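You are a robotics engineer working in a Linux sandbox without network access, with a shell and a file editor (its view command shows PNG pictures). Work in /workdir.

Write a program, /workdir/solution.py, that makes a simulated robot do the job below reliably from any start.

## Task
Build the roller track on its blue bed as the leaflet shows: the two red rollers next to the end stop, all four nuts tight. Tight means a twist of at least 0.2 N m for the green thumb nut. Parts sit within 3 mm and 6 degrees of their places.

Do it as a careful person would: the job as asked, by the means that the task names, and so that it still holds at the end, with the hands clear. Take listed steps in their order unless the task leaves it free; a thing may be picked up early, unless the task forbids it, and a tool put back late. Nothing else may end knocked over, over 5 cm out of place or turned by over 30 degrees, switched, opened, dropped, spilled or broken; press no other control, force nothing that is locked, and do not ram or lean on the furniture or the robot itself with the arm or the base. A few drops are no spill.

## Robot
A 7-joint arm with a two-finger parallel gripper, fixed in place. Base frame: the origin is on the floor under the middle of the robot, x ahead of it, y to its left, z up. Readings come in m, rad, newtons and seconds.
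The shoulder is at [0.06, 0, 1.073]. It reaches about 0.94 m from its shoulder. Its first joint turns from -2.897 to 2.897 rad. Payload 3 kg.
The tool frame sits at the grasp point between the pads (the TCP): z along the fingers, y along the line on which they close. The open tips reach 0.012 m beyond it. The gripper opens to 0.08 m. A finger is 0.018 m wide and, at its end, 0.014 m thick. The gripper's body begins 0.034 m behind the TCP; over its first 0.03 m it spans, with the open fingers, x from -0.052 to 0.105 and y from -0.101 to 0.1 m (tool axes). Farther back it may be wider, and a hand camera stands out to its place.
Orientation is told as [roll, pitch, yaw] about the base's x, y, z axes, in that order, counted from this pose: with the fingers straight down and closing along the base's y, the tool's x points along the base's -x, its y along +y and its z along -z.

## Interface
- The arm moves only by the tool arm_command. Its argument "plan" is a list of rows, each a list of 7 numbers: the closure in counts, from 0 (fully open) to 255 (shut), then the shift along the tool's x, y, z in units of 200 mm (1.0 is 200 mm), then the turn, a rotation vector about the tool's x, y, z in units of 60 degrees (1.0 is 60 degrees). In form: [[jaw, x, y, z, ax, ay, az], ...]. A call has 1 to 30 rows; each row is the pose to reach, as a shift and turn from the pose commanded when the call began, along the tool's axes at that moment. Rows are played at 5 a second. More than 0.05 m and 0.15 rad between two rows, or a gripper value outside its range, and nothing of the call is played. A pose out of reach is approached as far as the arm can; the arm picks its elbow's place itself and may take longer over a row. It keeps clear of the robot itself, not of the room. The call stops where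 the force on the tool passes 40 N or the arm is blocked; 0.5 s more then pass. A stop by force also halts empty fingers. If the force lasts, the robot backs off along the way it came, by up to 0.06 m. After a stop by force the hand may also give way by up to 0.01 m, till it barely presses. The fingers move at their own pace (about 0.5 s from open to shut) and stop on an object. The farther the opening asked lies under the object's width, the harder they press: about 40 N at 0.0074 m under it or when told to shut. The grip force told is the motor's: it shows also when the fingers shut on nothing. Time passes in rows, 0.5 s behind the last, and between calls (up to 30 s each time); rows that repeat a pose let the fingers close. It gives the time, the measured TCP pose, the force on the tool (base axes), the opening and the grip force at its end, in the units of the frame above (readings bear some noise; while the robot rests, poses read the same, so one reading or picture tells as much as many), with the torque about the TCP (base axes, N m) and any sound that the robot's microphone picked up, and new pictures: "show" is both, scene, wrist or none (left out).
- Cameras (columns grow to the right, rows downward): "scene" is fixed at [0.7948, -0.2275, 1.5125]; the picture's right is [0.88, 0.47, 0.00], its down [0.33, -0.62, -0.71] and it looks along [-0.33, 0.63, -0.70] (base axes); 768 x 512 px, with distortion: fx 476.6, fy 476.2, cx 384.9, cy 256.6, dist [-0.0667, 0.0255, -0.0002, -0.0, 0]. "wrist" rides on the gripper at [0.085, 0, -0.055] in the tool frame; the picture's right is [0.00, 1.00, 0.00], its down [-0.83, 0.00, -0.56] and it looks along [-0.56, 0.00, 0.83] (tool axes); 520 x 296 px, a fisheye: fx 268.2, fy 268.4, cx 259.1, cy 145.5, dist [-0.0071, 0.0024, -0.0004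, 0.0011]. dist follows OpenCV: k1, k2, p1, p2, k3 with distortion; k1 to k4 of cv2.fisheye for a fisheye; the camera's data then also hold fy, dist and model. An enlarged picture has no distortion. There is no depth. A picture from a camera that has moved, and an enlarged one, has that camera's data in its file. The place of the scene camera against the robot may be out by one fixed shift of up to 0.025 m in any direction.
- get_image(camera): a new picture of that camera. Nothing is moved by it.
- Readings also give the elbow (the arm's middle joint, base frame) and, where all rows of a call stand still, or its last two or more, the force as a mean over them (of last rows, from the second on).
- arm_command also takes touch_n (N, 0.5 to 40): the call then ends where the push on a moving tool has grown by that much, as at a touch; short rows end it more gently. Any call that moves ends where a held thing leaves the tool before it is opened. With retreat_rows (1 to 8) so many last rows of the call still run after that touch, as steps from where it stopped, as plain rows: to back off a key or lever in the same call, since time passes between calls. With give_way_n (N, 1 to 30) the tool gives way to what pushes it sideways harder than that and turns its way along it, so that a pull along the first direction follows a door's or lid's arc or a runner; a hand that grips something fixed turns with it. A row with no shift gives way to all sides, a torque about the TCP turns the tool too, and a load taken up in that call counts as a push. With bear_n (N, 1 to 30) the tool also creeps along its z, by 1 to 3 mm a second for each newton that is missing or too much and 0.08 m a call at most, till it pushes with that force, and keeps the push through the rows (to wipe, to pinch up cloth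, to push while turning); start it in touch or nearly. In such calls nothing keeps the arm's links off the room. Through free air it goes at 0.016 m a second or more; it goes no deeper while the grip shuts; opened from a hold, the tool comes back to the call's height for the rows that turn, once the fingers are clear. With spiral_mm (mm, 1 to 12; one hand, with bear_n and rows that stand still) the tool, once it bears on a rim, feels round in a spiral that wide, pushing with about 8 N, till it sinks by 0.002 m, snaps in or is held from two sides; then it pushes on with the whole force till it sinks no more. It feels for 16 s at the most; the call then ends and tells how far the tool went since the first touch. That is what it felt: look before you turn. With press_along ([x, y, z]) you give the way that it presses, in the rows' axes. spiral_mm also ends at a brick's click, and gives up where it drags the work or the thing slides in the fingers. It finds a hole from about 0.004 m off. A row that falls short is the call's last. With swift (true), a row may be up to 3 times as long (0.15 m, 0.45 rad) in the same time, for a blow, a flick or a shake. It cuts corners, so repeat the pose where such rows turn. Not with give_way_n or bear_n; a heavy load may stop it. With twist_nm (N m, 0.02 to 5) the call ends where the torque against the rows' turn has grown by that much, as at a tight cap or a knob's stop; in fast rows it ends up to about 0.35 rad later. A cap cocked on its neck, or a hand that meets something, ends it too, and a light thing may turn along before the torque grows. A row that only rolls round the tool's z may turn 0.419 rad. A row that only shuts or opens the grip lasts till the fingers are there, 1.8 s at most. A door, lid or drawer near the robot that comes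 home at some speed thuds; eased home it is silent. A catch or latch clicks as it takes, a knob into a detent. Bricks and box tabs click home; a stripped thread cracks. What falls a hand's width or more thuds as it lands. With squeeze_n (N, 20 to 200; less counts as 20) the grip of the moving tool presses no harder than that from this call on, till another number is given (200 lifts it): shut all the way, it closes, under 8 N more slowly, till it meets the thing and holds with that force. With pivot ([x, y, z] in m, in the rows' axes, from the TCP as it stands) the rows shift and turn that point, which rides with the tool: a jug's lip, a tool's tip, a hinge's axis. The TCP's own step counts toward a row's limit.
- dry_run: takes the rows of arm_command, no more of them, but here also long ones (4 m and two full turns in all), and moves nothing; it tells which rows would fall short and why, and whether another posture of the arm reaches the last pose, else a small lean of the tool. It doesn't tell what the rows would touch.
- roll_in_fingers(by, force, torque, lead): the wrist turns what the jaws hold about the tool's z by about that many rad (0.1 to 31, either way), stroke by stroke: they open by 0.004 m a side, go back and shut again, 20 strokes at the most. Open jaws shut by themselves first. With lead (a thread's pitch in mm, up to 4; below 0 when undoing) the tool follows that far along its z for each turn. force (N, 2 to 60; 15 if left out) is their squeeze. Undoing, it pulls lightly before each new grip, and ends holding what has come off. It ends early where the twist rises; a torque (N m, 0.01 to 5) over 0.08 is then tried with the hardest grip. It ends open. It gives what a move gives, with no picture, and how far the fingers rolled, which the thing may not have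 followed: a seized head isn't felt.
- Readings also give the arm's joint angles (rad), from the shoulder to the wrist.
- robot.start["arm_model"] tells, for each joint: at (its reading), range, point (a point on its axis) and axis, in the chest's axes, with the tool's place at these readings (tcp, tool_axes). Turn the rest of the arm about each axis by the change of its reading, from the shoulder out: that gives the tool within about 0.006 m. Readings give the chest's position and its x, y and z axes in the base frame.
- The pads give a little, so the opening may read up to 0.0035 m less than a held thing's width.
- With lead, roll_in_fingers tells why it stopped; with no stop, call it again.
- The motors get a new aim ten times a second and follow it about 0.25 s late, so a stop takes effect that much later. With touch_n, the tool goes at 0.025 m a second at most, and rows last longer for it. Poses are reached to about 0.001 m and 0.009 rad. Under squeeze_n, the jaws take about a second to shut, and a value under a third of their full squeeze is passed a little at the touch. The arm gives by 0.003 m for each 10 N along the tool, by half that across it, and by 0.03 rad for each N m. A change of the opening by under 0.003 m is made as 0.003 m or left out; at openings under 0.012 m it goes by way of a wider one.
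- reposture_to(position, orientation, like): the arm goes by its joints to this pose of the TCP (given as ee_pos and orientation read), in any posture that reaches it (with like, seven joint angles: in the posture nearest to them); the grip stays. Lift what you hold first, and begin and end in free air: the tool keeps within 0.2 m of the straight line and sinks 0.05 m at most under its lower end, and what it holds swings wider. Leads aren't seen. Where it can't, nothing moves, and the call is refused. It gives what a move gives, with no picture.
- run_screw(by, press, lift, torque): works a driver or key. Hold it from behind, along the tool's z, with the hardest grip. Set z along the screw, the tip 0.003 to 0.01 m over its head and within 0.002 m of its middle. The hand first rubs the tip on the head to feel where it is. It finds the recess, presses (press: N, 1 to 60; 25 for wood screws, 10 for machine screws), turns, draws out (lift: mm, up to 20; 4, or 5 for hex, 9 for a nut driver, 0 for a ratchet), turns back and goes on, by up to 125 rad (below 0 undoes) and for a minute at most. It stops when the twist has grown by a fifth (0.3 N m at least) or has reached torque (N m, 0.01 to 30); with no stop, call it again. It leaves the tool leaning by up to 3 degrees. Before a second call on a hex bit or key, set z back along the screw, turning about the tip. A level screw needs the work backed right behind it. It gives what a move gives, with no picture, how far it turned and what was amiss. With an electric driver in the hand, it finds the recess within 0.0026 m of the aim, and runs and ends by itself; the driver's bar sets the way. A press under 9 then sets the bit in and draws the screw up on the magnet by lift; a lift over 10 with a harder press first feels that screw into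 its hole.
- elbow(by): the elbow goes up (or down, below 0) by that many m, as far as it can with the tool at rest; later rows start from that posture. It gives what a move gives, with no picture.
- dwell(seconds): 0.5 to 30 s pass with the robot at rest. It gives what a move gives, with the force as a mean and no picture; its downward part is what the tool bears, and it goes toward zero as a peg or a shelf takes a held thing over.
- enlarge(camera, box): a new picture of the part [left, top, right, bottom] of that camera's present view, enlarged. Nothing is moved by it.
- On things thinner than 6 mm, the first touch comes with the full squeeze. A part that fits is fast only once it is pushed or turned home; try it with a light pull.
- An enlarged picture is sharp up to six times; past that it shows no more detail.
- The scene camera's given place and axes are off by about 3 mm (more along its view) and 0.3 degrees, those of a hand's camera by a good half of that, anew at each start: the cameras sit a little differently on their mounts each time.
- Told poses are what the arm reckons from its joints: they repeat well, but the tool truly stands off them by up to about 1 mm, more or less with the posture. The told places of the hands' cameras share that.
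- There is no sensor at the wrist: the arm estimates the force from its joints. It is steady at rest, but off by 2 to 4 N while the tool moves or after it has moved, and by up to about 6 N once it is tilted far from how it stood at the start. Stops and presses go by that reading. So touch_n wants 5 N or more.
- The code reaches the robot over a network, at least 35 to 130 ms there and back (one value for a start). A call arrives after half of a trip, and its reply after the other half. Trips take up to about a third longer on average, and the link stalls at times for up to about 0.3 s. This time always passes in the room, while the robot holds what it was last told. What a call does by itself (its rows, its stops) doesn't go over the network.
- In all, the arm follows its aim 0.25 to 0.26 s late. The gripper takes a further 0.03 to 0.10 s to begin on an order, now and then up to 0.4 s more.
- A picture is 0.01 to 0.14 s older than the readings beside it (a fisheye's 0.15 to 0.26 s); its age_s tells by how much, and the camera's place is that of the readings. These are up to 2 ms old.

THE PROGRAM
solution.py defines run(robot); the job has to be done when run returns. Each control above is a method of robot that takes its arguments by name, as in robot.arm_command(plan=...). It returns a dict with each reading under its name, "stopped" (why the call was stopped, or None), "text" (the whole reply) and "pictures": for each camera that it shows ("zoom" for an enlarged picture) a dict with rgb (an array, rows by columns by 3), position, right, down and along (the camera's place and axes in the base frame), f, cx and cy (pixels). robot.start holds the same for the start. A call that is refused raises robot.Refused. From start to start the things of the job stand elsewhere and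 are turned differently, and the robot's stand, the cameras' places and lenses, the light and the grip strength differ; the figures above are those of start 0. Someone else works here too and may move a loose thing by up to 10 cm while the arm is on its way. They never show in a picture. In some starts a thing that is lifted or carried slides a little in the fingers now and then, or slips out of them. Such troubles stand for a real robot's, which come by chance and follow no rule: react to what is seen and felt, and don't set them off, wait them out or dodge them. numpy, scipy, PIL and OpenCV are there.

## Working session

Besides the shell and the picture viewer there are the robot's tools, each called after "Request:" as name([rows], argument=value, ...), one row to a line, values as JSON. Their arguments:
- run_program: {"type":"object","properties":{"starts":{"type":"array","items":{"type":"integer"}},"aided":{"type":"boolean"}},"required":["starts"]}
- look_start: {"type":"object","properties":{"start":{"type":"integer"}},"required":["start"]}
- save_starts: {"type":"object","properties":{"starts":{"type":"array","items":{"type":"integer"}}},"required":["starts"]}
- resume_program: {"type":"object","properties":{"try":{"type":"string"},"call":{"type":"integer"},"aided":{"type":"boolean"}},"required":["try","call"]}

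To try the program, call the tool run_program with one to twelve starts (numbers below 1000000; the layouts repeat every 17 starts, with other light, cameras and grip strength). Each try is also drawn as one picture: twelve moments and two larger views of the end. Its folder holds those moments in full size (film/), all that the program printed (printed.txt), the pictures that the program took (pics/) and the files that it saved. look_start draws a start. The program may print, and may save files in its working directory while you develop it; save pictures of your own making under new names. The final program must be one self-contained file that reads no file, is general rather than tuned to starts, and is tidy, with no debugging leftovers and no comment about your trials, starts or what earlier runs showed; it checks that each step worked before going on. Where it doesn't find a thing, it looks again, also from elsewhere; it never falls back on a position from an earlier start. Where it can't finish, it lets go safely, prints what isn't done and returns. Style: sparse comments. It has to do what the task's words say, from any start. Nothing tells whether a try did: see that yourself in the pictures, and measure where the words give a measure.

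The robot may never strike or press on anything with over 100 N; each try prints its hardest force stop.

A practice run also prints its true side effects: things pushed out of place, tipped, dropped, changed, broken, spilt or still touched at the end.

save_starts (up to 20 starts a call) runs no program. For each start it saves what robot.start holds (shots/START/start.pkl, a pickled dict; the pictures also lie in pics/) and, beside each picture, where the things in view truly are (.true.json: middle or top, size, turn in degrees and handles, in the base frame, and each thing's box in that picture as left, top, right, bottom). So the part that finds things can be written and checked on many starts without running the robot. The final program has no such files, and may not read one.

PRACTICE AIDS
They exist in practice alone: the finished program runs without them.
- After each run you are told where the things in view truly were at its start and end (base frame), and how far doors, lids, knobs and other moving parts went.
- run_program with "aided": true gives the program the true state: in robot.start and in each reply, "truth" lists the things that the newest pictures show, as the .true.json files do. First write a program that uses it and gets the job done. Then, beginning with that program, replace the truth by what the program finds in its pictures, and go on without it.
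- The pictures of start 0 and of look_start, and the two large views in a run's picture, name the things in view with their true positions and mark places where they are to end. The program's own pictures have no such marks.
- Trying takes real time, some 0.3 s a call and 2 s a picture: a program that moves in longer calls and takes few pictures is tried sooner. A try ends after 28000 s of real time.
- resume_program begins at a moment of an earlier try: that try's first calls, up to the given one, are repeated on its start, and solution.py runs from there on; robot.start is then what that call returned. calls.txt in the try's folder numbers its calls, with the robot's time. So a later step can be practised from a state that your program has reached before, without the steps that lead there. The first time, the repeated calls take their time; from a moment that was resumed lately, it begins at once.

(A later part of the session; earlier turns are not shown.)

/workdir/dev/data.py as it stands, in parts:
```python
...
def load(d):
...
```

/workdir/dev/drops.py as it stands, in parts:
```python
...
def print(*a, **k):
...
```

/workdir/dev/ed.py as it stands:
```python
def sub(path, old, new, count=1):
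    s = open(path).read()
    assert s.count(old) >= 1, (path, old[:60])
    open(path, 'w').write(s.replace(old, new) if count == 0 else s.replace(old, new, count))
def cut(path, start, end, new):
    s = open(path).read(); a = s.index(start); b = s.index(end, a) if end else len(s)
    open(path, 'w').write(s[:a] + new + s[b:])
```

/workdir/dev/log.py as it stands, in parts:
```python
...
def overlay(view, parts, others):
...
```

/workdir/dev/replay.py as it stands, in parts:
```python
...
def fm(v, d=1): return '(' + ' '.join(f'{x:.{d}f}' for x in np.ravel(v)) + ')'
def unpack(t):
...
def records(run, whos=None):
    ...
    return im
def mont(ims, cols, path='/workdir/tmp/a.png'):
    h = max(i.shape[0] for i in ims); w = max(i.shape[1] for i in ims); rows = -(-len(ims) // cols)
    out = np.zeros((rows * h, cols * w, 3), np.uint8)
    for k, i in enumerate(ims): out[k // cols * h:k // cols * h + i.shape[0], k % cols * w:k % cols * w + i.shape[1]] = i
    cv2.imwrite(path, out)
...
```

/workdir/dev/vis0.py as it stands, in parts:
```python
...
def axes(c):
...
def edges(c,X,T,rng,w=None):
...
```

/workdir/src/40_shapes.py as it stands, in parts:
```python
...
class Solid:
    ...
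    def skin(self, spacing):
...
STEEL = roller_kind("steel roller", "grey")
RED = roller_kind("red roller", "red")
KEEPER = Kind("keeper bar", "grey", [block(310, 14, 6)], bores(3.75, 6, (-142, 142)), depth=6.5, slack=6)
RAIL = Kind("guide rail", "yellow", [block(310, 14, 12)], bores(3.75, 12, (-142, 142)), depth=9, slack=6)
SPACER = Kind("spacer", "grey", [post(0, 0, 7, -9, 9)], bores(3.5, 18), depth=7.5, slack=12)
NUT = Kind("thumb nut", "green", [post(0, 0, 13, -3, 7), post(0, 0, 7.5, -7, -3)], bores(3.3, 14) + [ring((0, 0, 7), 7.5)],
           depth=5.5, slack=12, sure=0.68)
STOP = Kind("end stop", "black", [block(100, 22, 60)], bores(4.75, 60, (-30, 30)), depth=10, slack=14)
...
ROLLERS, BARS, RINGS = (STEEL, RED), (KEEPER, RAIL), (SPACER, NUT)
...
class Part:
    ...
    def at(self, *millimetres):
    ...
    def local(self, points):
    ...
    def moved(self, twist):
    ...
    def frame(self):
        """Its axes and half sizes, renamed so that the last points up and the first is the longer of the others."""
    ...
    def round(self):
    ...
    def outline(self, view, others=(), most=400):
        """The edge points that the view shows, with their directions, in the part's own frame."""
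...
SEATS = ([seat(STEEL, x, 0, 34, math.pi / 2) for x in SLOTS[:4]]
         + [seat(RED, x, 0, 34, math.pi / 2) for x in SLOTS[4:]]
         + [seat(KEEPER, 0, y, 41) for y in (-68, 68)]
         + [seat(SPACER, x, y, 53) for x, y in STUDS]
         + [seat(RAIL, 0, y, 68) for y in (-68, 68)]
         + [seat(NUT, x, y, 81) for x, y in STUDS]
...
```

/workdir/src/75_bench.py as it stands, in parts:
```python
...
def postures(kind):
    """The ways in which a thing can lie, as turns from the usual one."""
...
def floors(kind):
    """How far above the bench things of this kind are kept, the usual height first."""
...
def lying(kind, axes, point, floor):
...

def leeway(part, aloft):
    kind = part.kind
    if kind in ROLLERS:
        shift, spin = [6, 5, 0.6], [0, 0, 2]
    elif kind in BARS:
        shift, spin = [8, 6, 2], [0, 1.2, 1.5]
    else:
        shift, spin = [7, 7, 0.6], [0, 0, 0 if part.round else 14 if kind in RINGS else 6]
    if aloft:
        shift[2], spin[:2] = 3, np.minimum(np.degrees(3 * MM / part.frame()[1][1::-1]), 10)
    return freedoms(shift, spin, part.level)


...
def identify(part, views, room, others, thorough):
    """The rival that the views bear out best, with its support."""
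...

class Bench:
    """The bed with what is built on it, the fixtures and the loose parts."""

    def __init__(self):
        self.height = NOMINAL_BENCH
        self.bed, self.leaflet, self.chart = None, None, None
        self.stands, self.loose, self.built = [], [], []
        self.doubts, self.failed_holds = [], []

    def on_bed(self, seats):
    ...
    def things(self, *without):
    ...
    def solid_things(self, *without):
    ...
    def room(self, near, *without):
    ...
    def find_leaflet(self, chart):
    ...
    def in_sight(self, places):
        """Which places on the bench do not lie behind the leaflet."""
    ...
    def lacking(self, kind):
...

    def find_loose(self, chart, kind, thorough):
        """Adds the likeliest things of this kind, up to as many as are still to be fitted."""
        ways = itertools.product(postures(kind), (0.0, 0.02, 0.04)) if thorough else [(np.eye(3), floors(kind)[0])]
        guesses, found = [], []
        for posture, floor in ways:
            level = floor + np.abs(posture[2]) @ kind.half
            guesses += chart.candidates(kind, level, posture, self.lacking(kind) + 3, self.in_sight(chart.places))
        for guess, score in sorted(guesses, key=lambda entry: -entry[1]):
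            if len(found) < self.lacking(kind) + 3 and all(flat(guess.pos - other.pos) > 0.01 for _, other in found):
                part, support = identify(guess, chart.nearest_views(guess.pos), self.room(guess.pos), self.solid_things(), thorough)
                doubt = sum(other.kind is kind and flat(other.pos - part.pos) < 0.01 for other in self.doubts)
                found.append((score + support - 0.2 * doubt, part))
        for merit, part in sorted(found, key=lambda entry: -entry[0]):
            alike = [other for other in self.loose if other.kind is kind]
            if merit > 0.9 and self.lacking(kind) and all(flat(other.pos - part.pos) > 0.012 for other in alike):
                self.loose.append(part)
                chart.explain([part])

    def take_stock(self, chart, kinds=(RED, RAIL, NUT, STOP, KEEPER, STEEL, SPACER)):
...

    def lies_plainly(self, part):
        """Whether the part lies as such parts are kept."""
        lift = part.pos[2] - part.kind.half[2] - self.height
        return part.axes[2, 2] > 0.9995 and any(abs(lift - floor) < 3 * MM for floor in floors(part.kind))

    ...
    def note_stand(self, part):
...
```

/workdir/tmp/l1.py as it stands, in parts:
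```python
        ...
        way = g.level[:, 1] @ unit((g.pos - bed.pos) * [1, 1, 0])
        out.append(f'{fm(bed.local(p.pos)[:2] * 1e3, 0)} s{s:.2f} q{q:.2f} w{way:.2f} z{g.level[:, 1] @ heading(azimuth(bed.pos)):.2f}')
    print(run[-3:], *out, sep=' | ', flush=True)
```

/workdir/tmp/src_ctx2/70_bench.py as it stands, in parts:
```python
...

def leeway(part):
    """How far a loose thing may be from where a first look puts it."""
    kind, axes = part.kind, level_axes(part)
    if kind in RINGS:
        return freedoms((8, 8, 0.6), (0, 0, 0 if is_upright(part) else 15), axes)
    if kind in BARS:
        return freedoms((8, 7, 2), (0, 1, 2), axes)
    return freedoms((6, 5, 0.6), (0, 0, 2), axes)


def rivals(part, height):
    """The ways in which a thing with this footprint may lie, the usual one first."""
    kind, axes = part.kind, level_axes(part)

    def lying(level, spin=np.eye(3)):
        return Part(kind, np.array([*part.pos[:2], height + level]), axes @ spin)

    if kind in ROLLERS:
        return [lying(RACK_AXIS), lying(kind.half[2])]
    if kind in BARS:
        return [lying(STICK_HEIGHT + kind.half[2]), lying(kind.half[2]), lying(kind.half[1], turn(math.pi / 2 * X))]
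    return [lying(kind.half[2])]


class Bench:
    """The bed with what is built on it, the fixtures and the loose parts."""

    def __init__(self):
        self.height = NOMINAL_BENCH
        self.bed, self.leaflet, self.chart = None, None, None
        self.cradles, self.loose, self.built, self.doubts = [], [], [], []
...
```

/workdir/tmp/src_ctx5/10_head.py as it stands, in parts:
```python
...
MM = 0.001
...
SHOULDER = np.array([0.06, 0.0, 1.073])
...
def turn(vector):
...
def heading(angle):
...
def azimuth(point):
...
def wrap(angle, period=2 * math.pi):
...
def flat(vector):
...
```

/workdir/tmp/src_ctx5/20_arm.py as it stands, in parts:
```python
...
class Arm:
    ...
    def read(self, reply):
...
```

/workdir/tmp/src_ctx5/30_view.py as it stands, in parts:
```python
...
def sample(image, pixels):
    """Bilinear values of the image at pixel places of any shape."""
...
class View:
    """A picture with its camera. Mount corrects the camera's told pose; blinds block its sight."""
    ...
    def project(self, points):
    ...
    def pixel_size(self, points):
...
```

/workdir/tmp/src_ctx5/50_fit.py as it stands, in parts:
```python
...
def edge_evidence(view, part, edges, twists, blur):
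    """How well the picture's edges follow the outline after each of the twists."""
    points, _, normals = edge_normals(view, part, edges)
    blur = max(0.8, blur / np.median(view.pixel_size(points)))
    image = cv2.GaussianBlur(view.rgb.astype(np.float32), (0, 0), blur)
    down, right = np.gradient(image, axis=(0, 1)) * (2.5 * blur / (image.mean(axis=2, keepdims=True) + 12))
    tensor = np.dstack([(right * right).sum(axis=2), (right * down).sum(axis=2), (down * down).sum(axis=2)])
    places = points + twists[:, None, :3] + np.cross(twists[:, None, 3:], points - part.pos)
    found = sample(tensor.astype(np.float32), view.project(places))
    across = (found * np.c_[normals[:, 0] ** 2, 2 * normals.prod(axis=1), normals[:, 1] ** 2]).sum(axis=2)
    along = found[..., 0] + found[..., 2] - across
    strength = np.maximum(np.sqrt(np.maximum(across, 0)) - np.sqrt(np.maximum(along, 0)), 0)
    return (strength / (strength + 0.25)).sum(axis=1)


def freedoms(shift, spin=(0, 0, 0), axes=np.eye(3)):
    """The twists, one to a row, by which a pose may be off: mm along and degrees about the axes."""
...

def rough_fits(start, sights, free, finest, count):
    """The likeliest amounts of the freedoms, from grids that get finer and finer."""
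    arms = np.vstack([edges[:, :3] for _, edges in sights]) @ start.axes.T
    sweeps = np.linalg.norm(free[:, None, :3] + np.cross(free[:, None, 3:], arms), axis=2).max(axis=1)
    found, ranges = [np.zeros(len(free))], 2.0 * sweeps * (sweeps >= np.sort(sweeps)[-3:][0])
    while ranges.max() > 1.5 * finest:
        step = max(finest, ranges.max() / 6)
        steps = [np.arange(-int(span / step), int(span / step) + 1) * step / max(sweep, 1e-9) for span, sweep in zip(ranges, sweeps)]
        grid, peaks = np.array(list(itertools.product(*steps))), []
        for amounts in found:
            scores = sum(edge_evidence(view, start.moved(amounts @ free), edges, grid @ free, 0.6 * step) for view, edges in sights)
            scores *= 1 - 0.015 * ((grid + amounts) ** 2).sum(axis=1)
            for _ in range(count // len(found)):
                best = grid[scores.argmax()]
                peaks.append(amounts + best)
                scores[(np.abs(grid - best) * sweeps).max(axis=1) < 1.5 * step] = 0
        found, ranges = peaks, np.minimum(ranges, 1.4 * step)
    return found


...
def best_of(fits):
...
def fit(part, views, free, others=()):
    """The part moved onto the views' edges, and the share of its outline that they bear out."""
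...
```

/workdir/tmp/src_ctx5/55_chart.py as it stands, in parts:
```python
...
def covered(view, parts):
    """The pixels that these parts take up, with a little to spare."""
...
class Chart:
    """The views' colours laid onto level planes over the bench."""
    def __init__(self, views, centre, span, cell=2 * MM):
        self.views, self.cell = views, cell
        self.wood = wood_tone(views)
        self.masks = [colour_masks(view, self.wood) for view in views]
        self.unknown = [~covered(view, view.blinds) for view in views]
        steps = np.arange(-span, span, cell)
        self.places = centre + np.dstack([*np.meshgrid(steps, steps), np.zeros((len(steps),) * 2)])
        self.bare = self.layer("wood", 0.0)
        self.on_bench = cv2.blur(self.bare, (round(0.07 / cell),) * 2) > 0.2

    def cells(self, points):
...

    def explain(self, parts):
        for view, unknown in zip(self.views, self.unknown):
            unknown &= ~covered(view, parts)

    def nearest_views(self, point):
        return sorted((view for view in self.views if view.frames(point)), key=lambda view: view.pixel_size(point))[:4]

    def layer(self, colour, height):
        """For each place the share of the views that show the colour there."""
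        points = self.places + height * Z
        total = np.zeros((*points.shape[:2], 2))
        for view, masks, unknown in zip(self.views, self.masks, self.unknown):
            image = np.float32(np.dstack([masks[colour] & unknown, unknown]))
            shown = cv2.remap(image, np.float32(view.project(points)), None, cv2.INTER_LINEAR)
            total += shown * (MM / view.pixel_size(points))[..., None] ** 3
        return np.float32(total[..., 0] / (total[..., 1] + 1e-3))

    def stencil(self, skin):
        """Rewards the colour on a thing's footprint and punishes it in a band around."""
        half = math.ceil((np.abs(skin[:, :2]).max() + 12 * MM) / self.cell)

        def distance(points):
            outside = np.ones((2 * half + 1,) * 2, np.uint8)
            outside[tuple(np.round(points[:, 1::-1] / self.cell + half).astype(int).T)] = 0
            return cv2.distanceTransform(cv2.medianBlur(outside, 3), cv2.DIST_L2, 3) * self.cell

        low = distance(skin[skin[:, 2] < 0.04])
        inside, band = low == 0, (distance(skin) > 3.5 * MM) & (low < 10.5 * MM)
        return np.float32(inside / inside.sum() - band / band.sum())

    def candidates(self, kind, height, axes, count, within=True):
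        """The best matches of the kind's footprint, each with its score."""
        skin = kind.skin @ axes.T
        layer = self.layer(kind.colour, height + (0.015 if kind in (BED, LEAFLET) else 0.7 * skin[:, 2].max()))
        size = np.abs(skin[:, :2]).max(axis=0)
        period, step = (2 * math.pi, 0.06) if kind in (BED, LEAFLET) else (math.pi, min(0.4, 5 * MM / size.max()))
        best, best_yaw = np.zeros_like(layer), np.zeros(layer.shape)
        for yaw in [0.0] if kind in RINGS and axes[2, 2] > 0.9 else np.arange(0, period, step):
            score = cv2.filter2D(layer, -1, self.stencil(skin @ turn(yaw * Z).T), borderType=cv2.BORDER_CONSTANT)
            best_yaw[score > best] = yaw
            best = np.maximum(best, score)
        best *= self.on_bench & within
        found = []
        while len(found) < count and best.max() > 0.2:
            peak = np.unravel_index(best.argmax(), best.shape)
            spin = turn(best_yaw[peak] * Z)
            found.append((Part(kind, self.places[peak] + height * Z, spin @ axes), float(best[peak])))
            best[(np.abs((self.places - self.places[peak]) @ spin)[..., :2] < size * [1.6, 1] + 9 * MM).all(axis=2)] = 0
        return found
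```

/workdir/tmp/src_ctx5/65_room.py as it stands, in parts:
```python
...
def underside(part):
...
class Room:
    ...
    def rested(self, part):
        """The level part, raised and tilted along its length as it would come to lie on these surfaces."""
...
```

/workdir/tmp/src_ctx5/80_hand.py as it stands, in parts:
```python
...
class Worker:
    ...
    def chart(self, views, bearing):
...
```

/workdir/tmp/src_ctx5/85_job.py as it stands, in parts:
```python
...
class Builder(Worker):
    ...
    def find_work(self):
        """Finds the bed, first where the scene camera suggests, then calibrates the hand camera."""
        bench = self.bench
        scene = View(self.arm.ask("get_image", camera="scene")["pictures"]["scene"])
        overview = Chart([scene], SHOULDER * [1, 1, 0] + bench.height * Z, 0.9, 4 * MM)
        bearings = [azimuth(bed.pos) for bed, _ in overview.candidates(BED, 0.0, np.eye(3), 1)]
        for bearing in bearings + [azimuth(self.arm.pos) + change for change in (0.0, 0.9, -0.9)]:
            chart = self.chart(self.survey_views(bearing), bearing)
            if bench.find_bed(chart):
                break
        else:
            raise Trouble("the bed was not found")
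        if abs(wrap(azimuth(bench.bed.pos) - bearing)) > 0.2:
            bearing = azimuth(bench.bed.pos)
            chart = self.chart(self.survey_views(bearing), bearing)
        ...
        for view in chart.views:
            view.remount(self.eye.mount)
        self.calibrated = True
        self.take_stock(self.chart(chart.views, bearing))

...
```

```bash
cd /workdir && cat > dev/cases.py <<'E'
# survey cases after drops: python3 dev/cases.py [start:call ...]
exec(open('/workdir/dev/replay.py').read())
import re
CASES = {'408:486': (SPACER, (182, 61, 19)), '408:1040': (NUT, None), '408:1345': (STOP, (336, -148, 12)), '409:204': (RED, (50, 3, 46)), '409:479': (KEEPER, (8, 61, 62)),
 '409:817': (STOP, (153, 19, 58)), '410:64': (STEEL, (-251, -6, 52)), '410:150': (STEEL, (-156, -40, 41)), '410:716': (SPACER, (-68, -95, 9)), '411:127': (STEEL, (-169, 60, 15)),
 '412:206': (STEEL, (46, 1, 38)), '412:544': (SPACER, (141, 27, 17)), '413:593': (NUT, None), '413:1236': (STOP, (143, -6, 39)), '414:243': (RED, (-166, -82, 25)), '414:458': (KEEPER, (84, 7, 46)),
 '415:246': (KEEPER, (33, 40, 50)), '416:68': (STEEL, (-212, 0, 13)), '416:180': (STEEL, (44, -1, 40)), '416:260': (STEEL, (-73, 135, 13)), '416:538': (RED, (-25, -42, 42)), '416:750': (KEEPER, (-21, -36, 50)),
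 '417:218': (RED, (-1, 4, 49)), '418:271': (RED, (91, -2, 40)), '418:733': (RAIL, (205, 23, 34)), '419:190': (STEEL, (102, -1, 41)), '419:529': (SPACER, (160, -7, 14)), '419:629': (SPACER, (143, -40, 18))}
def case(key):
    path = f'/workdir/tmp/case_{key}.pkl'
    if not os.path.exists(path):
        s, call = key.split(':'); out = dict(leaflet=None, exam=[], stands=[]); true = None
        for r in records(f'024_start{s}', ('find_bed', 'find_leaflet', 'examine')):
            if r['who'] == 'find_leaflet': out['leaflet'] = ('leaflet', r['res'].pos, r['res'].axes)
            if r['call'] <= int(call): continue
            if r['who'] == 'find_bed' and 'bed' not in out:
                out.update(bed=('bed', r['res'].pos, r['res'].axes), views=[dict(v.__dict__, blinds=[(b.kind.name, b.pos, b.axes, b.kind.solids[0].low[1]) for b in v.blinds]) for v in r['views']], built=[r['res'].local(o.pos) for o in r['others']])
                true = CASES[key][1] and r['res'].at(*CASES[key][1])
            if r['who'] == 'examine' and true is not None and flat(r['part'].pos - true) < .04 and len(r['views']) > 2 - (r['part'].kind in RINGS) and not out['exam']:
                out['exam'] = [dict(v.__dict__, blinds=[(b.kind.name, b.pos, b.axes, b.kind.solids[0].low[1]) for b in v.blinds]) for v in r['views']]
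            if r['call'] > int(call) + 150: break
        pickle.dump(out, open(path, 'wb'))
    c = pickle.load(open(path, 'rb'))
    def views(L):
        V = []
        for d in L:
            v = View.__new__(View); v.__dict__.update(d); v.blinds = [unpack(b) for b in d['blinds']]; V.append(v)
        return V
    b = Bench(); b.bed = unpack(c['bed']); b.leaflet = unpack(c['leaflet']); b.height = b.bed.pos[2]
    b.built = [min(SEATS, key=lambda s: np.linalg.norm(s.pos - p)) for p in c['built']]
    kind, true = CASES[key]
    return b, views(c['views']), views(c['exam']), kind, true and b.bed.at(*true)
def tell(b, p): return f'{fm(b.bed.local(p.pos) * 1e3, 0)}y{math.degrees(wrap(p.yaw - b.bed.yaw, math.pi)):.0f}t{math.degrees(math.acos(min(1, abs(p.axes[2, 2])))):.0f}'
if __name__ == '__main__':
    for key in sys.argv[1:]:
        b, V, E, kind, true = case(key); t = time.time()
        ch = Chart(V, SHOULDER * [1, 1, 0] + 0.5 * heading(azimuth(b.bed.pos)) + b.height * Z, 0.62)
        b.take_stock(ch, [k for k in (RED, RAIL, NUT, STOP, KEEPER, STEEL, SPACER) if k is kind or k is not NUT and k is not SPACER])
        mine = [p for p in b.loose if p.kind is kind]
        if true is not None: mine = sorted(mine, key=lambda p: np.linalg.norm(p.pos - true))[:1]
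        line_ = f'{key} {kind.name[:6]} {CASES[key][1]} -> ' + ' '.join(tell(b, p) for p in mine) + f' lack{b.lacking(kind)} {time.time() - t:.0f}s'
        if E and mine and true is not None and np.linalg.norm(mine[0].pos - true) < .05:
            p, q = identify(mine[0], E, b.room(mine[0].pos, mine[0]), b.solid_things(mine[0]), True); line_ += f' | close {tell(b, p)} q{q:.2f}'
        print(line_, flush=True)
E
K=$(python3 -c "
import re;print(*re.findall(r\"'(4\d\d:\d+)'\", open('dev/cases.py').read()))"); echo $K | tr ' ' '\n' > tmp/keys; (python3 dev/cases.py $(head -14 tmp/keys) > tmp/ca.txt 2>&1 & python3 dev/cases.py $(tail -14 tmp/keys) > tmp/cb.txt 2>&1; wait); cat tmp/ca.txt tmp/cb.txt
```

```text
Still running in the background as job /tmp/bash_jobs.1000/0a69107ea4ac (pid 8381).
```

```bash
cd /workdir; cat tmp/ca.txt tmp/cb.txt | cut -c1-170
```

```text
408:486 spacer (182, 61, 19) -> (-203 253 9)y51t0 lack0 18s
408:1040 thumb  None -> (303 49 7)y51t0 (-457 137 12)y5t72 lack0 17s
408:1345 end st (336, -148, 12) -> (218 352 30)y6t0 lack0 4s
409:204 red ro (50, 3, 46) -> (46 -4 53)y84t1 lack0 113s | close (53 0 54)y85t13 q0.40
409:479 keeper (8, 61, 62) -> (22 151 12)y-3t1 lack0 29s
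409:817 end st (153, 19, 58) -> (-168 -298 30)y-3t0 lack0 3s
410:64 steel  (-251, -6, 52) -> (-291 -2 24)y-3t0 lack0 41s | close (-292 -12 45)y-4t4 q0.45
410:150 steel  (-156, -40, 41) -> (-289 55 24)y-3t0 lack0 44s
410:716 spacer (-68, -95, 9) -> (-68 -94 9)y43t0 lack0 17s
411:127 steel  (-169, 60, 15) -> (-169 59 14)y-88t0 lack0 45s | close (-168 60 15)y-88t0 q0.70
412:206 steel  (46, 1, 38) -> (40 2 24)y-70t0 lack0 42s | close (47 3 43)y-71t4 q0.45
412:544 spacer (141, 27, 17) -> (601 127 9)y-78t0 lack0 16s
413:593 thumb  None -> (343 131 7)y45t0 (272 11 7)y45t0 (261 -116 7)y45t0 (55 -103 7)y45t0 lack0 6s
413:1236 end st (143, -6, 39) -> (208 340 61)y70t70 lack0 31s
414:243 red ro (-166, -82, 25) -> (-168 -82 14)y-54t0 lack0 43s | close (-168 -83 25)y-54t10 q0.54
414:458 keeper (84, 7, 46) -> (-6 -196 13)y-1t0 lack0 31s
415:246 keeper (33, 40, 50) -> (-24 -199 12)y-1t0 lack0 105s
416:68 steel  (-212, 0, 13) -> (-212 0 14)y-87t0 lack0 130s
416:180 steel  (44, -1, 40) -> (47 2 24)y88t0 lack0 47s | close (47 -1 43)y87t1 q0.64
416:260 steel  (-73, 135, 13) -> (-72 134 14)y15t0 lack0 38s
416:538 red ro (-25, -42, 42) -> (-320 38 24)y10t0 lack1 35s
416:750 keeper (-21, -36, 50) -> (-157 411 4)y1t90 lack0 19s
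417:218 red ro (-1, 4, 49) -> (-305 57 24)y6t0 lack1 83s
418:271 red ro (91, -2, 40) -> (92 8 24)y69t0 lack0 23s | close (91 -2 43)y69t1 q0.55
418:733 guide  (205, 23, 34) -> (196 24 15)y31t0 lack0 13s | close (204 23 34)y34t13 q0.92
419:190 steel  (102, -1, 41) -> (98 -16 24)y-89t0 lack0 44s | close (109 -3 24)y90t0 q0.49
419:529 spacer (160, -7, 14) -> (213 -128 9)y38t0 lack0 20s
419:629 spacer (143, -40, 18) -> (600 -75 9)y38t0 lack0 12s
```

```bash
cd /workdir && cat > tmp/c1.py <<'E'
src = open('dev/cases.py').read(); exec(src[:src.index("if __name__")])
ims = []
for key, pos, yaw in (('409:204', (53, 0, 54), 85), ('412:206', (47, 3, 43), -71), ('419:190', (109, -3, 24), 90), ('414:243', (-168, -83, 25), -54)):
    b, V, E, kind, true = case(key); p = Part(kind, true, b.bed.axes @ turn(math.radians(yaw) * Z))
    print(key, [v.rgb.shape[:2] for v in E])
    for v in (E[0], E[2], E[4]): ims.append(cv2.resize(overlay(v, [p], b.solid_things()), None, fx=.62 if v.model is None else 1, fy=.62 if v.model is None else 1, interpolation=cv2.INTER_AREA))
rows = [np.hstack([np.pad(i, ((0, 323 - i.shape[0]), (0, 0), (0, 0))) for i in ims[k:k + 3]]) for k in range(0, 12, 3)]
cv2.imwrite('tmp/a.png', np.vstack(rows))
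E
python3 tmp/c1.py
```

```text
409:204 [(520, 520), (520, 520), (520, 520), (520, 520), (296, 520)]
412:206 [(520, 520), (520, 520), (520, 520), (520, 520), (296, 520)]
419:190 [(520, 520), (520, 520), (520, 520), (520, 520), (296, 520)]
414:243 [(520, 520), (520, 520), (520, 520), (520, 520), (296, 520)]
```

View /workdir/tmp/a.png

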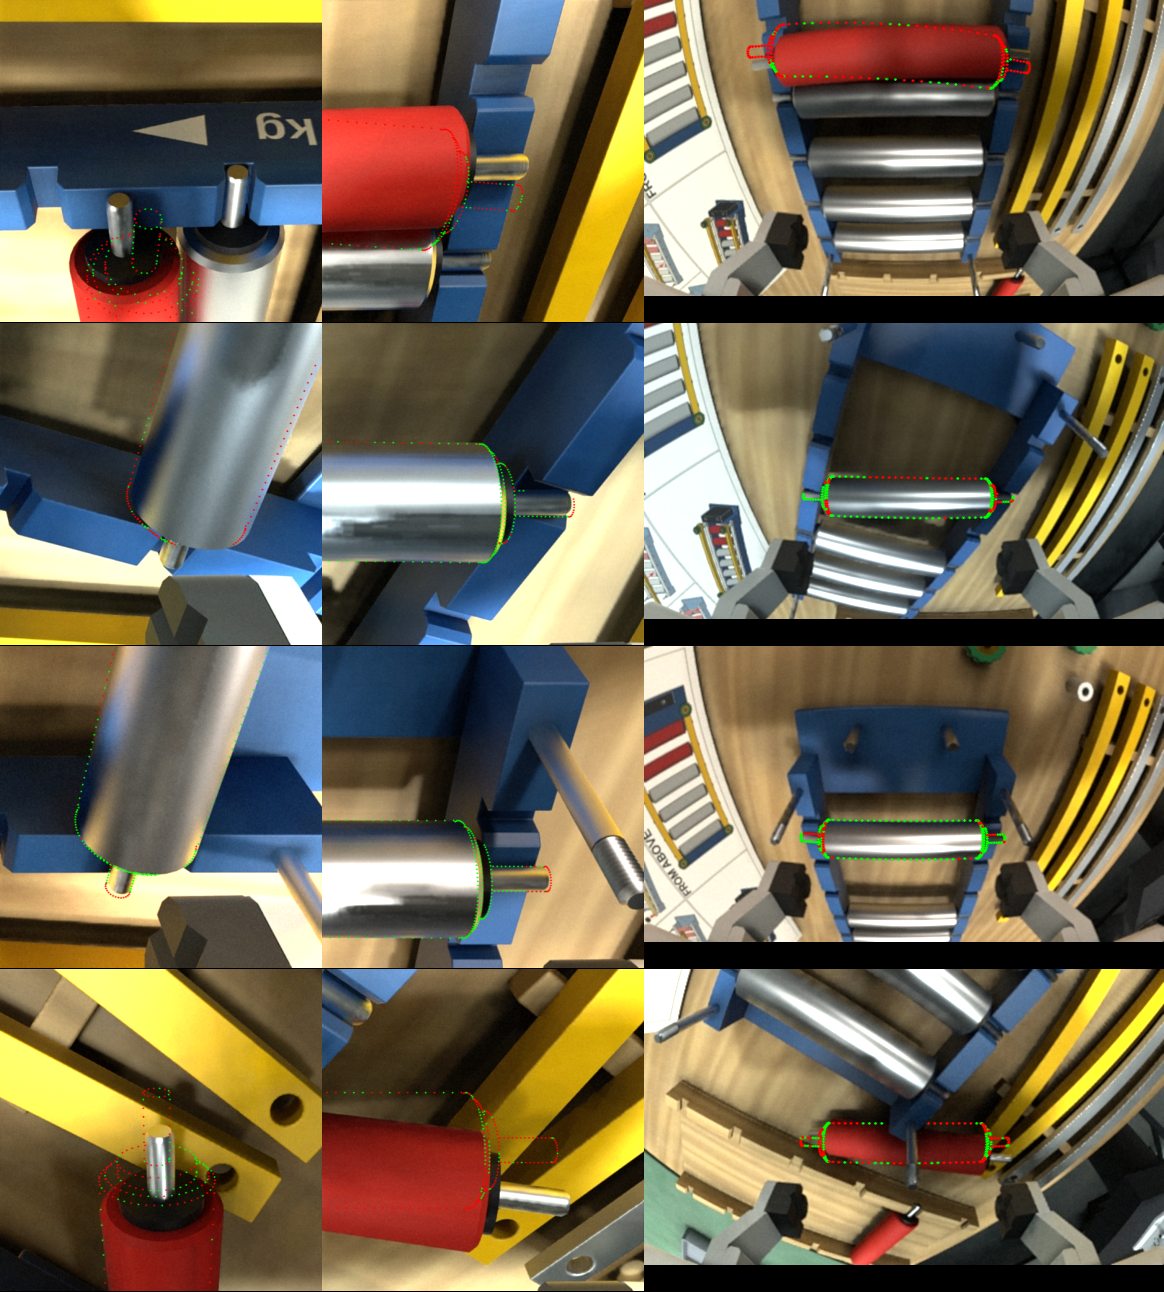

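```bash
cd /workdir && cat > tmp/e1.py <<'E'
exec(open('dev/ed.py').read())
F = 'src/50_fit.py'
sub(F, '''def rough_fits(start, sights, free, finest, count):
    """The likeliest amounts of the freedoms, from grids that get finer and finer."""
    arms = np.vstack([edges[:, :3] for _, edges in sights]) @ start.axes.T
    sweeps = np.linalg.norm(free[:, None, :3] + np.cross(free[:, None, 3:], arms), axis=2).max(axis=1)
''', '''def sweeps_of(part, free):
    """How far each of the freedoms moves the part's surface."""
    arms = part.kind.cloud[::5] @ part.axes.T
    return np.linalg.norm(free[:, None, :3] + np.cross(free[:, None, 3:], arms), axis=2).max(axis=1)


def rough_fits(start, sights, free, finest, count):
    """The likeliest amounts of the freedoms, from grids that get finer and finer."""
    sweeps = sweeps_of(start, free)
''')
s = open(F).read()
open(F, 'w').write(s + '''

def wide_fit(part, views, free, others=()):
    """A fit from far off in all freedoms: the best of many random poses are varied, ever more finely."""
    dice, sweeps = np.random.default_rng(0), sweeps_of(part, free)
    amounts = dice.uniform(-1, 1, (6000, len(free)))
    for step in np.array([4.0, 3.2, 2.5, 2.0, 1.5, 1.1, 0.8]) * MM:
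        scores = np.zeros(len(amounts))
        for view in views:
            if len(edges := part.outline(view, others if step < 3 * MM else (), 70)) > 10:
                scores += edge_evidence(view, part, edges, amounts @ free, 0.6 * step)
        best = amounts[np.argsort(-scores)[:60]]
        part, best = part.moved(best[0] @ free), best - best[0]
        amounts = np.vstack([best, np.repeat(best, 25, axis=0) + dice.normal(size=(1500, len(free))) * 0.7 * step / sweeps])
    return fit(part, views, free * (1.5 * MM / sweeps)[:, None], others)
''')
sub(F, '''    image = cv2.GaussianBlur(view.rgb.astype(np.float32), (0, 0), blur)
''', '''    shrink = max(1, int(blur / 2))
    image = cv2.resize(view.rgb.astype(np.float32), None, fx=1 / shrink, fy=1 / shrink, interpolation=cv2.INTER_AREA)
    blur /= shrink
    image = cv2.GaussianBlur(image, (0, 0), blur)
''')
sub(F, 'found = sample(tensor.astype(np.float32), view.project(places))', 'found = sample(tensor.astype(np.float32), (view.project(places) + 0.5) / shrink - 0.5)')

C = 'src/55_chart.py'
sub(C, '''        self.unknown = [~covered(view, view.blinds) for view in views]
''', '''        self.unknown = [~covered(view, view.blinds) for view in views]
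        self.foreign = [unknown.copy() for unknown in self.unknown]
''')
cut(C, '    def explain(self, parts):', '    def nearest_views', '''    def explain(self, parts):
        """Strikes out the parts' pixels. Those that lack a part's colour stay foreign: something may lie on it."""
        for view, masks, unknown, foreign in zip(self.views, self.masks, self.unknown, self.foreign):
            for part in parts:
                pixels = covered(view, [part])
                unknown &= ~pixels
                foreign &= ~(pixels & masks[part.kind.colour])

''')
sub(C, '''    def layer(self, colour, height):''', '''    def layer(self, colour, height, on_top=False):''')
sub(C, '''zip(self.views, self.masks, self.unknown):
            image''', '''zip(self.views, self.masks, self.foreign if on_top else self.unknown):
            image''')
sub(C, 'def candidates(self, kind, height, axes, count, within=True):', 'def candidates(self, kind, height, axes, count, within=True, on_top=False):')
sub(C, '0.7 * skin[:, 2].max()))', '0.7 * skin[:, 2].max()), on_top)')

B = 'src/75_bench.py'
cut(B, 'def leeway(part, aloft):', 'class Bench:', '''def leeway(part):
    """By how much a first guess of a part that lies level may be off."""
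    if part.kind in ROLLERS:
        return freedoms((6, 5, 0.6), (0, 0, 2), part.level)
    if part.kind in BARS:
        return freedoms((8, 6, 2), (0, 1.2, 1.5), part.level)
    return freedoms((7, 7, 0.6), (0, 0, 0 if part.round else 14 if part.kind in RINGS else 6), part.level)


def wide_leeway(part):
    length = part.frame()[1][0]
    pitch, yaw = (min(math.degrees(math.atan2(swing, length)), 30) for swing in (0.035, 0.02))
    return freedoms((12, 12, 16), (0 if part.kind in ROLLERS else 25, pitch, 0 if part.round else yaw), part.level)


def identify(part, views, room, others, thorough):
    """The way of lying that the views bear out best, with its support. The usual one is preferred."""
    kind = part.kind
    turns = [turn(spin * Z) @ part.level @ posture for rank, posture in enumerate(postures(kind))
             for spin in (np.arange(4) * math.pi / 4 if rank and kind in RINGS else [0.0])]
    level = [lying(kind, axes, part.pos, room.height + floor) for axes in turns for floor in floors(kind)]
    fits = [fit(guess, views, leeway(guess), others) for guess in level[:None if thorough or kind in BARS else len(floors(kind))]]
    if thorough and best_of(fits)[1] < kind.sure:
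        for guess in (part, *(room.rested(lying(kind, axes, part.pos, room.height)) for axes in turns[::1 + (kind in RINGS)])):
            fits.append(wide_fit(guess, views, wide_leeway(guess), others))
    return best_of((found, support - 0.05 * bool(rank)) for rank, (found, support) in enumerate(fits)
                   if not rank or underside(found) > room.height - 3 * MM)


''')
sub(B, '''        self.doubts, self.failed_holds = [], []
''', '''        self.doubts, self.failed_holds, self.dropped_at = [], [], None
''')
cut(B, '    def find_loose(self', '    def lies_plainly', '''    def prospects(self, chart, kind, thorough):
        """The places where the chart suggests a thing of this kind, with their scores, the likeliest first."""
        ways = itertools.product(postures(kind), (0.0, 0.02, 0.04)) if thorough else [(np.eye(3), floors(kind)[0])]
        found = []
        for posture, floor in ways:
            level = floor + np.abs(posture[2]) @ kind.half
            for guess, score in chart.candidates(kind, level, posture, self.lacking(kind) + 5, self.in_sight(chart.places), thorough):
                doubt = sum(other.kind is kind and flat(other.pos - guess.pos) < 0.015 for other in self.doubts)
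                remote = 0.0 if self.dropped_at is None else min(flat(guess.pos - self.dropped_at), 0.3)
                found.append((guess, score - 0.2 * doubt - remote))
        return sorted(found, key=lambda entry: -entry[1])

    def find_loose(self, chart, kind, thorough):
        """Adds the likeliest things of this kind, up to as many as are still to be fitted."""
        found, tried = [], []
        for guess, score in self.prospects(chart, kind, thorough):
            if len(tried) < self.lacking(kind) + 3 + 2 * thorough and all(flat(guess.pos - pos) > 0.012 for pos in tried):
                part, support = identify(guess, chart.nearest_views(guess.pos), self.room(guess.pos), self.solid_things(), thorough)
                tried.append(guess.pos)
                found.append((score + support, part))
        for merit, part in sorted(found, key=lambda entry: -entry[0]):
            alike = [other for other in self.things() if other.kind is kind]
            if merit > 0.9 - 0.3 * thorough and self.lacking(kind) and all(np.linalg.norm(other.pos - part.pos) > 0.012 for other in alike):
                self.loose.append(part)
                chart.explain([part])

    def still_there(self, chart, part):
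        free = freedoms((2, 2, 0.5), axes=part.level)
        return fit(part, chart.nearest_views(part.pos), free, self.solid_things(part))[1] > part.kind.sure - 0.15

    def take_stock(self, chart, kinds=(RED, RAIL, NUT, STOP, KEEPER, STEEL, SPACER)):
        """Keeps the loose parts that have not moved, and finds the others."""
        passes = (True,) if self.loose or self.built else (False, True)
        self.chart, self.loose = chart, [part for part in self.loose if self.still_there(chart, part)]
        if not self.leaflet:
            chart.explain([self.bed])
            self.find_leaflet(chart)
        chart.explain(self.solid_things())
        chart.on_bench |= (np.abs(self.bed.local(chart.places)[..., :2]) < (0.22, 0.11)).all(axis=2)
        for thorough in passes:
            for kind in filter(self.lacking, kinds):
                self.find_loose(chart, kind, thorough)
            for part in self.loose:
                self.note_stand(part)

''')
sub('src/85_job.py', '''        self.calibrated = True
''', '''        self.calibrated, bench.loose = True, []
''')
E
python3 tmp/e1.py && python3 - <<'E'
import re
s = open('/workdir/dev/cases.py').read()
s = s[:s.index("if __name__")] + '''def prepared(key):
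    """Bench with the loose parts of the first survey that are not built in, less the dropped one."""
    b, V, E, kind, true = case(key); s, call = key.split(':'); loose = None
    for l in open(f'/workdir/runs/024_start{s}/log.txt'):
        if ' DROP ' in l and l.startswith(f'[{call}]'): b.dropped_at = b.bed.at(*map(float, re.search(r' at\\((.*?)\\)', l).group(1).split()))
    path = f'/workdir/tmp/loose_{key}.pkl'
    if not os.path.exists(path):
        L, first = [], None
        for r in records(f'024_start{s}', ('find_loose',)):
            if r['call'] > 70: break
            if r['q'] > .6 and (r['truth'] is not None and np.linalg.norm(r['truth'] - r['res'].pos) < .004 or r['part'].kind is NUT and r['q'] > .75) and r['call'] > 30 and all(flat(p.pos - r['res'].pos) > .012 for p in L): L.append(r['res'])
        pickle.dump([(p.kind.name, p.pos, p.axes) for p in L], open(path, 'wb'))
    b.loose = [unpack(p) for p in pickle.load(open(path, 'rb'))]
    for p in b.loose: b.note_stand(p)
    return b, V, E, kind, true
if __name__ == '__main__':
    for key in sys.argv[1:]:
        b, V, E, kind, true = prepared(key); t = time.time()
        ch = Chart(V, SHOULDER * [1, 1, 0] + 0.5 * heading(azimuth(b.bed.pos)) + b.height * Z, 0.62)
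        old = list(b.loose); b.take_stock(ch, [kind])
        mine = [p for p in b.loose if p.kind is kind and p not in old]
        if true is not None: mine = sorted(mine, key=lambda p: np.linalg.norm(p.pos - true))[:1]
        line_ = f'{key} {kind.name[:6]} {CASES[key][1]} -> ' + ' '.join(tell(b, p) for p in mine) + f' lack{b.lacking(kind)} kept{sum(p in old for p in b.loose)} {time.time() - t:.0f}s'
        if E and mine and true is not None and np.linalg.norm(mine[0].pos - true) < .05:
            t = time.time(); p, q = identify(mine[0], E, b.room(mine[0].pos, mine[0]), b.solid_things(mine[0]), True); line_ += f' | close {tell(b, p)} q{q:.2f} {time.time() - t:.0f}s'
        print(line_, flush=True)
'''
open('/workdir/dev/cases.py', 'w').write(s)
E
export OMP_NUM_THREADS=1 OPENBLAS_NUM_THREADS=1; (timeout 560 python3 dev/cases.py 409:204 410:150 412:206 412:544 414:243 408:486 408:1345 > tmp/ca.txt 2>&1 & timeout 560 python3 dev/cases.py 415:246 416:538 417:218 419:190 419:529 413:1236 414:458 > tmp/cb.txt 2>&1; wait); cat tmp/ca.txt tmp/cb.txt | cut -c1-170
```

```text
409:204 red ro (50, 3, 46) -> (50 1 46)y-90t3 lack0 kept14 34s | close (50 1 45)y-90t3 q0.79 5s
410:150 steel  (-156, -40, 41) -> (-155 -40 44)y14t30 lack0 kept17 48s
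412:206 steel  (46, 1, 38) ->  lack0 kept15 9s
412:544 spacer (141, 27, 17) -> (141 29 19)y6t17 lack0 kept6 65s
414:243 red ro (-166, -82, 25) -> (-168 -81 25)y-53t13 lack0 kept13 32s | close (-168 -83 26)y-53t12 q0.77 9s
408:486 spacer (182, 61, 19) -> (125 -2 7)y4t90 lack0 kept7 47s
408:1345 end st (336, -148, 12) -> (336 -150 11)y10t90 lack0 kept0 50s | close (336 -149 10)y10t90 q0.90 1s
415:246 keeper (33, 40, 50) -> (-1 -62 28)y2t74 lack0 kept12 76s
416:538 red ro (-25, -42, 42) -> (-25 -42 43)y77t31 lack0 kept14 27s | close (-25 -41 43)y77t30 q0.78 4s
417:218 red ro (-1, 4, 49) -> (1 3 49)y-90t2 lack0 kept14 28s | close (1 4 49)y-90t0 q0.74 4s
419:190 steel  (102, -1, 41) -> (102 -1 42)y-90t0 lack0 kept15 42s | close (102 0 41)y-90t0 q0.61 8s
419:529 spacer (160, -7, 14) -> (126 54 7)y-8t90 lack0 kept9 48s
413:1236 end st (143, -6, 39) -> (153 1 11)y-89t90 lack0 kept2 61s
414:458 keeper (84, 7, 46) -> (1 74 35)y-1t46 lack0 kept11 55s
```

```bash
cd /workdir && cat > tmp/c2.py <<'E'
src = open('dev/cases.py').read(); exec(src[:src.index("if __name__")])
rows = []
for key in sys.argv[1:]:
    b, V, E, kind, true = prepared(key)
    ch = Chart(V, SHOULDER * [1, 1, 0] + 0.5 * heading(azimuth(b.bed.pos)) + b.height * Z, 0.62)
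    qs = [(p, fit(p, ch.nearest_views(p.pos), freedoms((2, 2, 0.5), axes=p.level), b.solid_things(p))[1]) for p in b.loose]
    print(key, CASES[key][1], 'still', *[f'{p.kind.name[:2]}{q:.2f}' for p, q in qs if p.kind is kind])
    b.take_stock(ch, []); b.loose = [p for p in b.loose if p.kind is not kind or key != '412:206']
    tried = []
    for g, s in b.prospects(ch, kind, True):
        if all(flat(g.pos - p) > .012 for p in tried) and len(tried) < 7: tried.append(g.pos); print('  ', tell(b, g), f's{s:.2f}', end='')
    print()
    v = ch.nearest_views(true); ims = []
    for w in v[:2]:
        c = w.project(true); r = 110 if kind in BARS else 55
        ims.append(cv2.resize(cv2.getRectSubPix(overlay(w, [], dots=False), (2 * r, 2 * r), tuple(c)), (300, 300), interpolation=cv2.INTER_CUBIC))
    L = ch.layer(kind.colour, true[2] - b.height + .003, True); c = ch.cells(true)
    ims.append(cv2.resize(cv2.cvtColor(np.uint8(255 * cv2.getRectSubPix(L, (r + 20, r + 20), tuple(c))), cv2.COLOR_GRAY2BGR), (300, 300), interpolation=cv2.INTER_NEAREST))
    rows.append(np.vstack(ims))
cv2.imwrite('tmp/a.png', np.hstack(rows))
E
python3 tmp/c2.py 408:486 419:529 415:246 414:458 413:1236; python3 - <<'E'
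exec(open('/workdir/tmp/c2.py').read().split('rows = []')[0])
b, V, E, kind, true = prepared('412:206'); print([tell(b, p) for p in b.loose if p.kind is STEEL], len(b.built))
ch = Chart(V, SHOULDER * [1, 1, 0] + 0.5 * heading(azimuth(b.bed.pos)) + b.height * Z, 0.62)
print([round(fit(p, ch.nearest_views(p.pos), freedoms((2, 2, 0.5), axes=p.level), b.solid_things(p))[1], 2) for p in b.loose if p.kind is STEEL])
E
```

```text
408:486 (182, 61, 19) still sp0.10 sp0.20 sp0.15 sp0.10
   (128 -0 29)y51t0 s0.76   (167 1 27)y-83t90 s0.61   (144 14 9)y51t0 s0.60   (132 -78 27)y9t90 s0.60   (181 -7 7)y-83t90 s0.60   (136 -9 9)y51t0 s0.58   (151 29 29)y51t0 s0.55
419:529 (160, -7, 14) still sp0.91 sp0.14 sp0.23 sp0.86
   (134 51 9)y38t0 s0.61   (135 10 29)y38t0 s0.55   (367 302 27)y-51t90 s0.53   (135 32 9)y38t0 s0.51   (160 21 9)y38t0 s0.44   (158 65 9)y38t0 s0.44   (118 -24 49)y38t0 s0.43
415:246 (33, 40, 50) still ke0.98 ke0.31
   (-5 -63 3)y-3t0 s0.47   (0 64 43)y1t0 s0.44   (-4 -79 23)y-3t0 s0.38   (33 -99 43)y-1t0 s0.34   (40 75 23)y-1t0 s0.32   (44 59 3)y-3t0 s0.30   (-19 137 7)y44t90 s0.30
414:458 (84, 7, 46) still ke0.51 ke0.91
   (2 62 47)y-0t90 s0.60   (1 82 27)y-0t90 s0.53   (-5 101 7)y-0t90 s0.45   (24 -76 23)y-0t0 s0.43   (38 -50 3)y2t0 s0.41   (82 44 3)y-9t0 s0.32   (52 95 47)y41t90 s0.32
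413:1236 (143, -6, 39) still en0.14
   (149 4 31)y-89t90 s0.66   (133 -6 51)y-83t90 s0.52   (119 -9 90)y-87t90 s0.52   (225 208 90)y-87t90 s0.49   (235 246 50)y83t90 s0.42   (224 364 50)y85t0 s0.39   (130 51 11)y-3t90 s0.38
['(-264 -132 25)y13t0', '(-226 -295 25)y12t0', '(-288 -22 25)y13t0', '(-251 -186 25)y13t0'] 3
[np.float64(0.43), np.float64(0.72), np.float64(0.44), np.float64(0.39)]
```

View /workdir/tmp/a.png

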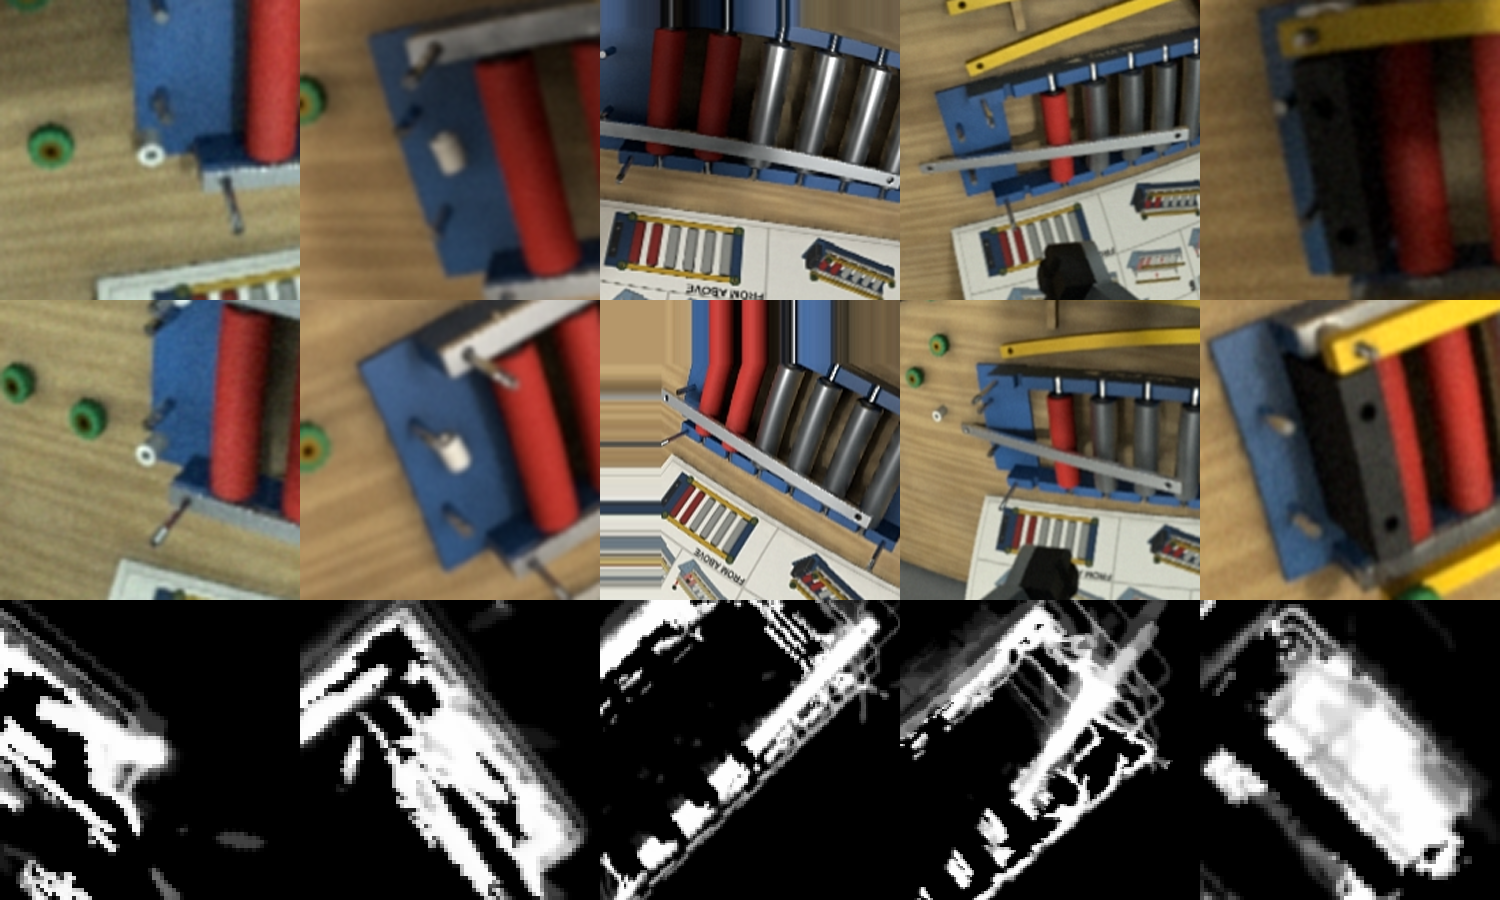

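```bash
cd /workdir && cat > tmp/e1.py <<'E'
exec(open('dev/ed.py').read())
C = 'src/55_chart.py'
sub(C, '''        self.unknown = [~covered(view, view.blinds) for view in views]
        self.foreign = [unknown.copy() for unknown in self.unknown]
''', '''        self.explained = [{None: covered(view, view.blinds)} for view in views]
''')
cut(C, '    def explain(self, parts):', '    def nearest_views', '''    def explain(self, parts):
        for view, explained in zip(self.views, self.explained):
            for part in parts:
                explained[part.kind.colour] = explained.get(part.kind.colour, False) | covered(view, [part])

''')
cut(C, '    def layer(self', '    def stencil', '''    def layer(self, colour, height, on_top=False):
        """For each place the share of the views that show the colour there.

        Known things are left out; on_top leaves out only those of this colour.
        """
        points = self.places + height * Z
        total = np.zeros((*points.shape[:2], 2))
        for view, masks, explained in zip(self.views, self.masks, self.explained):
            unknown = ~np.any([mask for key, mask in explained.items() if not on_top or key in (None, colour)], axis=0)
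            image = np.float32(np.dstack([masks[colour] & unknown, unknown]))
            shown = cv2.remap(image, np.float32(view.project(points)), None, cv2.INTER_LINEAR)
            total += shown * (MM / view.pixel_size(points))[..., None] ** 3
        doubt = 0.05 * on_top
        return np.float32((total[..., 0] + 0.4 * doubt) / (total[..., 1] + doubt + 1e-3))

''')
sub('dev/cases.py', "        old = list(b.loose); b.take_stock", "        b.loose = [p for p in b.loose if p.kind is not kind or key != '412:206']\n        old = list(b.loose); b.take_stock")
E
python3 tmp/e1.py; export OMP_NUM_THREADS=1 OPENBLAS_NUM_THREADS=1; (timeout 560 python3 dev/cases.py 412:206 412:544 408:486 419:629 409:479 408:1040 409:817 > tmp/ca.txt 2>&1 & timeout 560 python3 dev/cases.py 415:246 419:529 413:1236 414:458 416:750 410:64 418:271 > tmp/cb.txt 2>&1; wait); cat tmp/ca.txt tmp/cb.txt | cut -c1-170
```

```text
412:206 steel  (46, 1, 38) -> (46 1 39)y-71t1 lack0 kept14 43s | close (46 2 39)y-71t1 q0.62 10s
412:544 spacer (141, 27, 17) -> (139 30 21)y71t31 lack0 kept6 63s
408:486 spacer (182, 61, 19) -> (182 64 21)y-62t33 lack0 kept7 34s | close (182 60 18)y-61t1 q0.93 7s
419:629 spacer (143, -40, 18) -> (140 -36 9)y38t0 lack0 kept6 42s
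409:479 keeper (8, 61, 62) -> (0 81 17)y3t90 lack0 kept8 36s
408:1040 thumb  None -> (143 -48 13)y-79t90 lack0 kept2 27s
409:817 end st (153, 19, 58) -> (153 18 58)y-89t90 lack0 kept7 51s
415:246 keeper (33, 40, 50) -> (34 39 51)y-2t3 lack0 kept12 84s
419:529 spacer (160, -7, 14) -> (160 -6 16)y-75t82 lack0 kept9 53s
413:1236 end st (143, -6, 39) -> (142 -6 38)y-90t1 lack0 kept2 48s
414:458 keeper (84, 7, 46) -> (68 136 3)y1t0 lack0 kept11 59s
416:750 keeper (-21, -36, 50) -> (-21 -35 51)y1t3 lack0 kept11 52s
410:64 steel  (-251, -6, 52) -> (-251 -6 51)y-84t2 lack0 kept18 33s | close (-246 -10 36)y87t16 q0.58 5s
418:271 red ro (91, -2, 40) -> (90 -3 40)y69t1 lack0 kept11 17s | close (91 -2 41)y71t2 q0.64 4s
```

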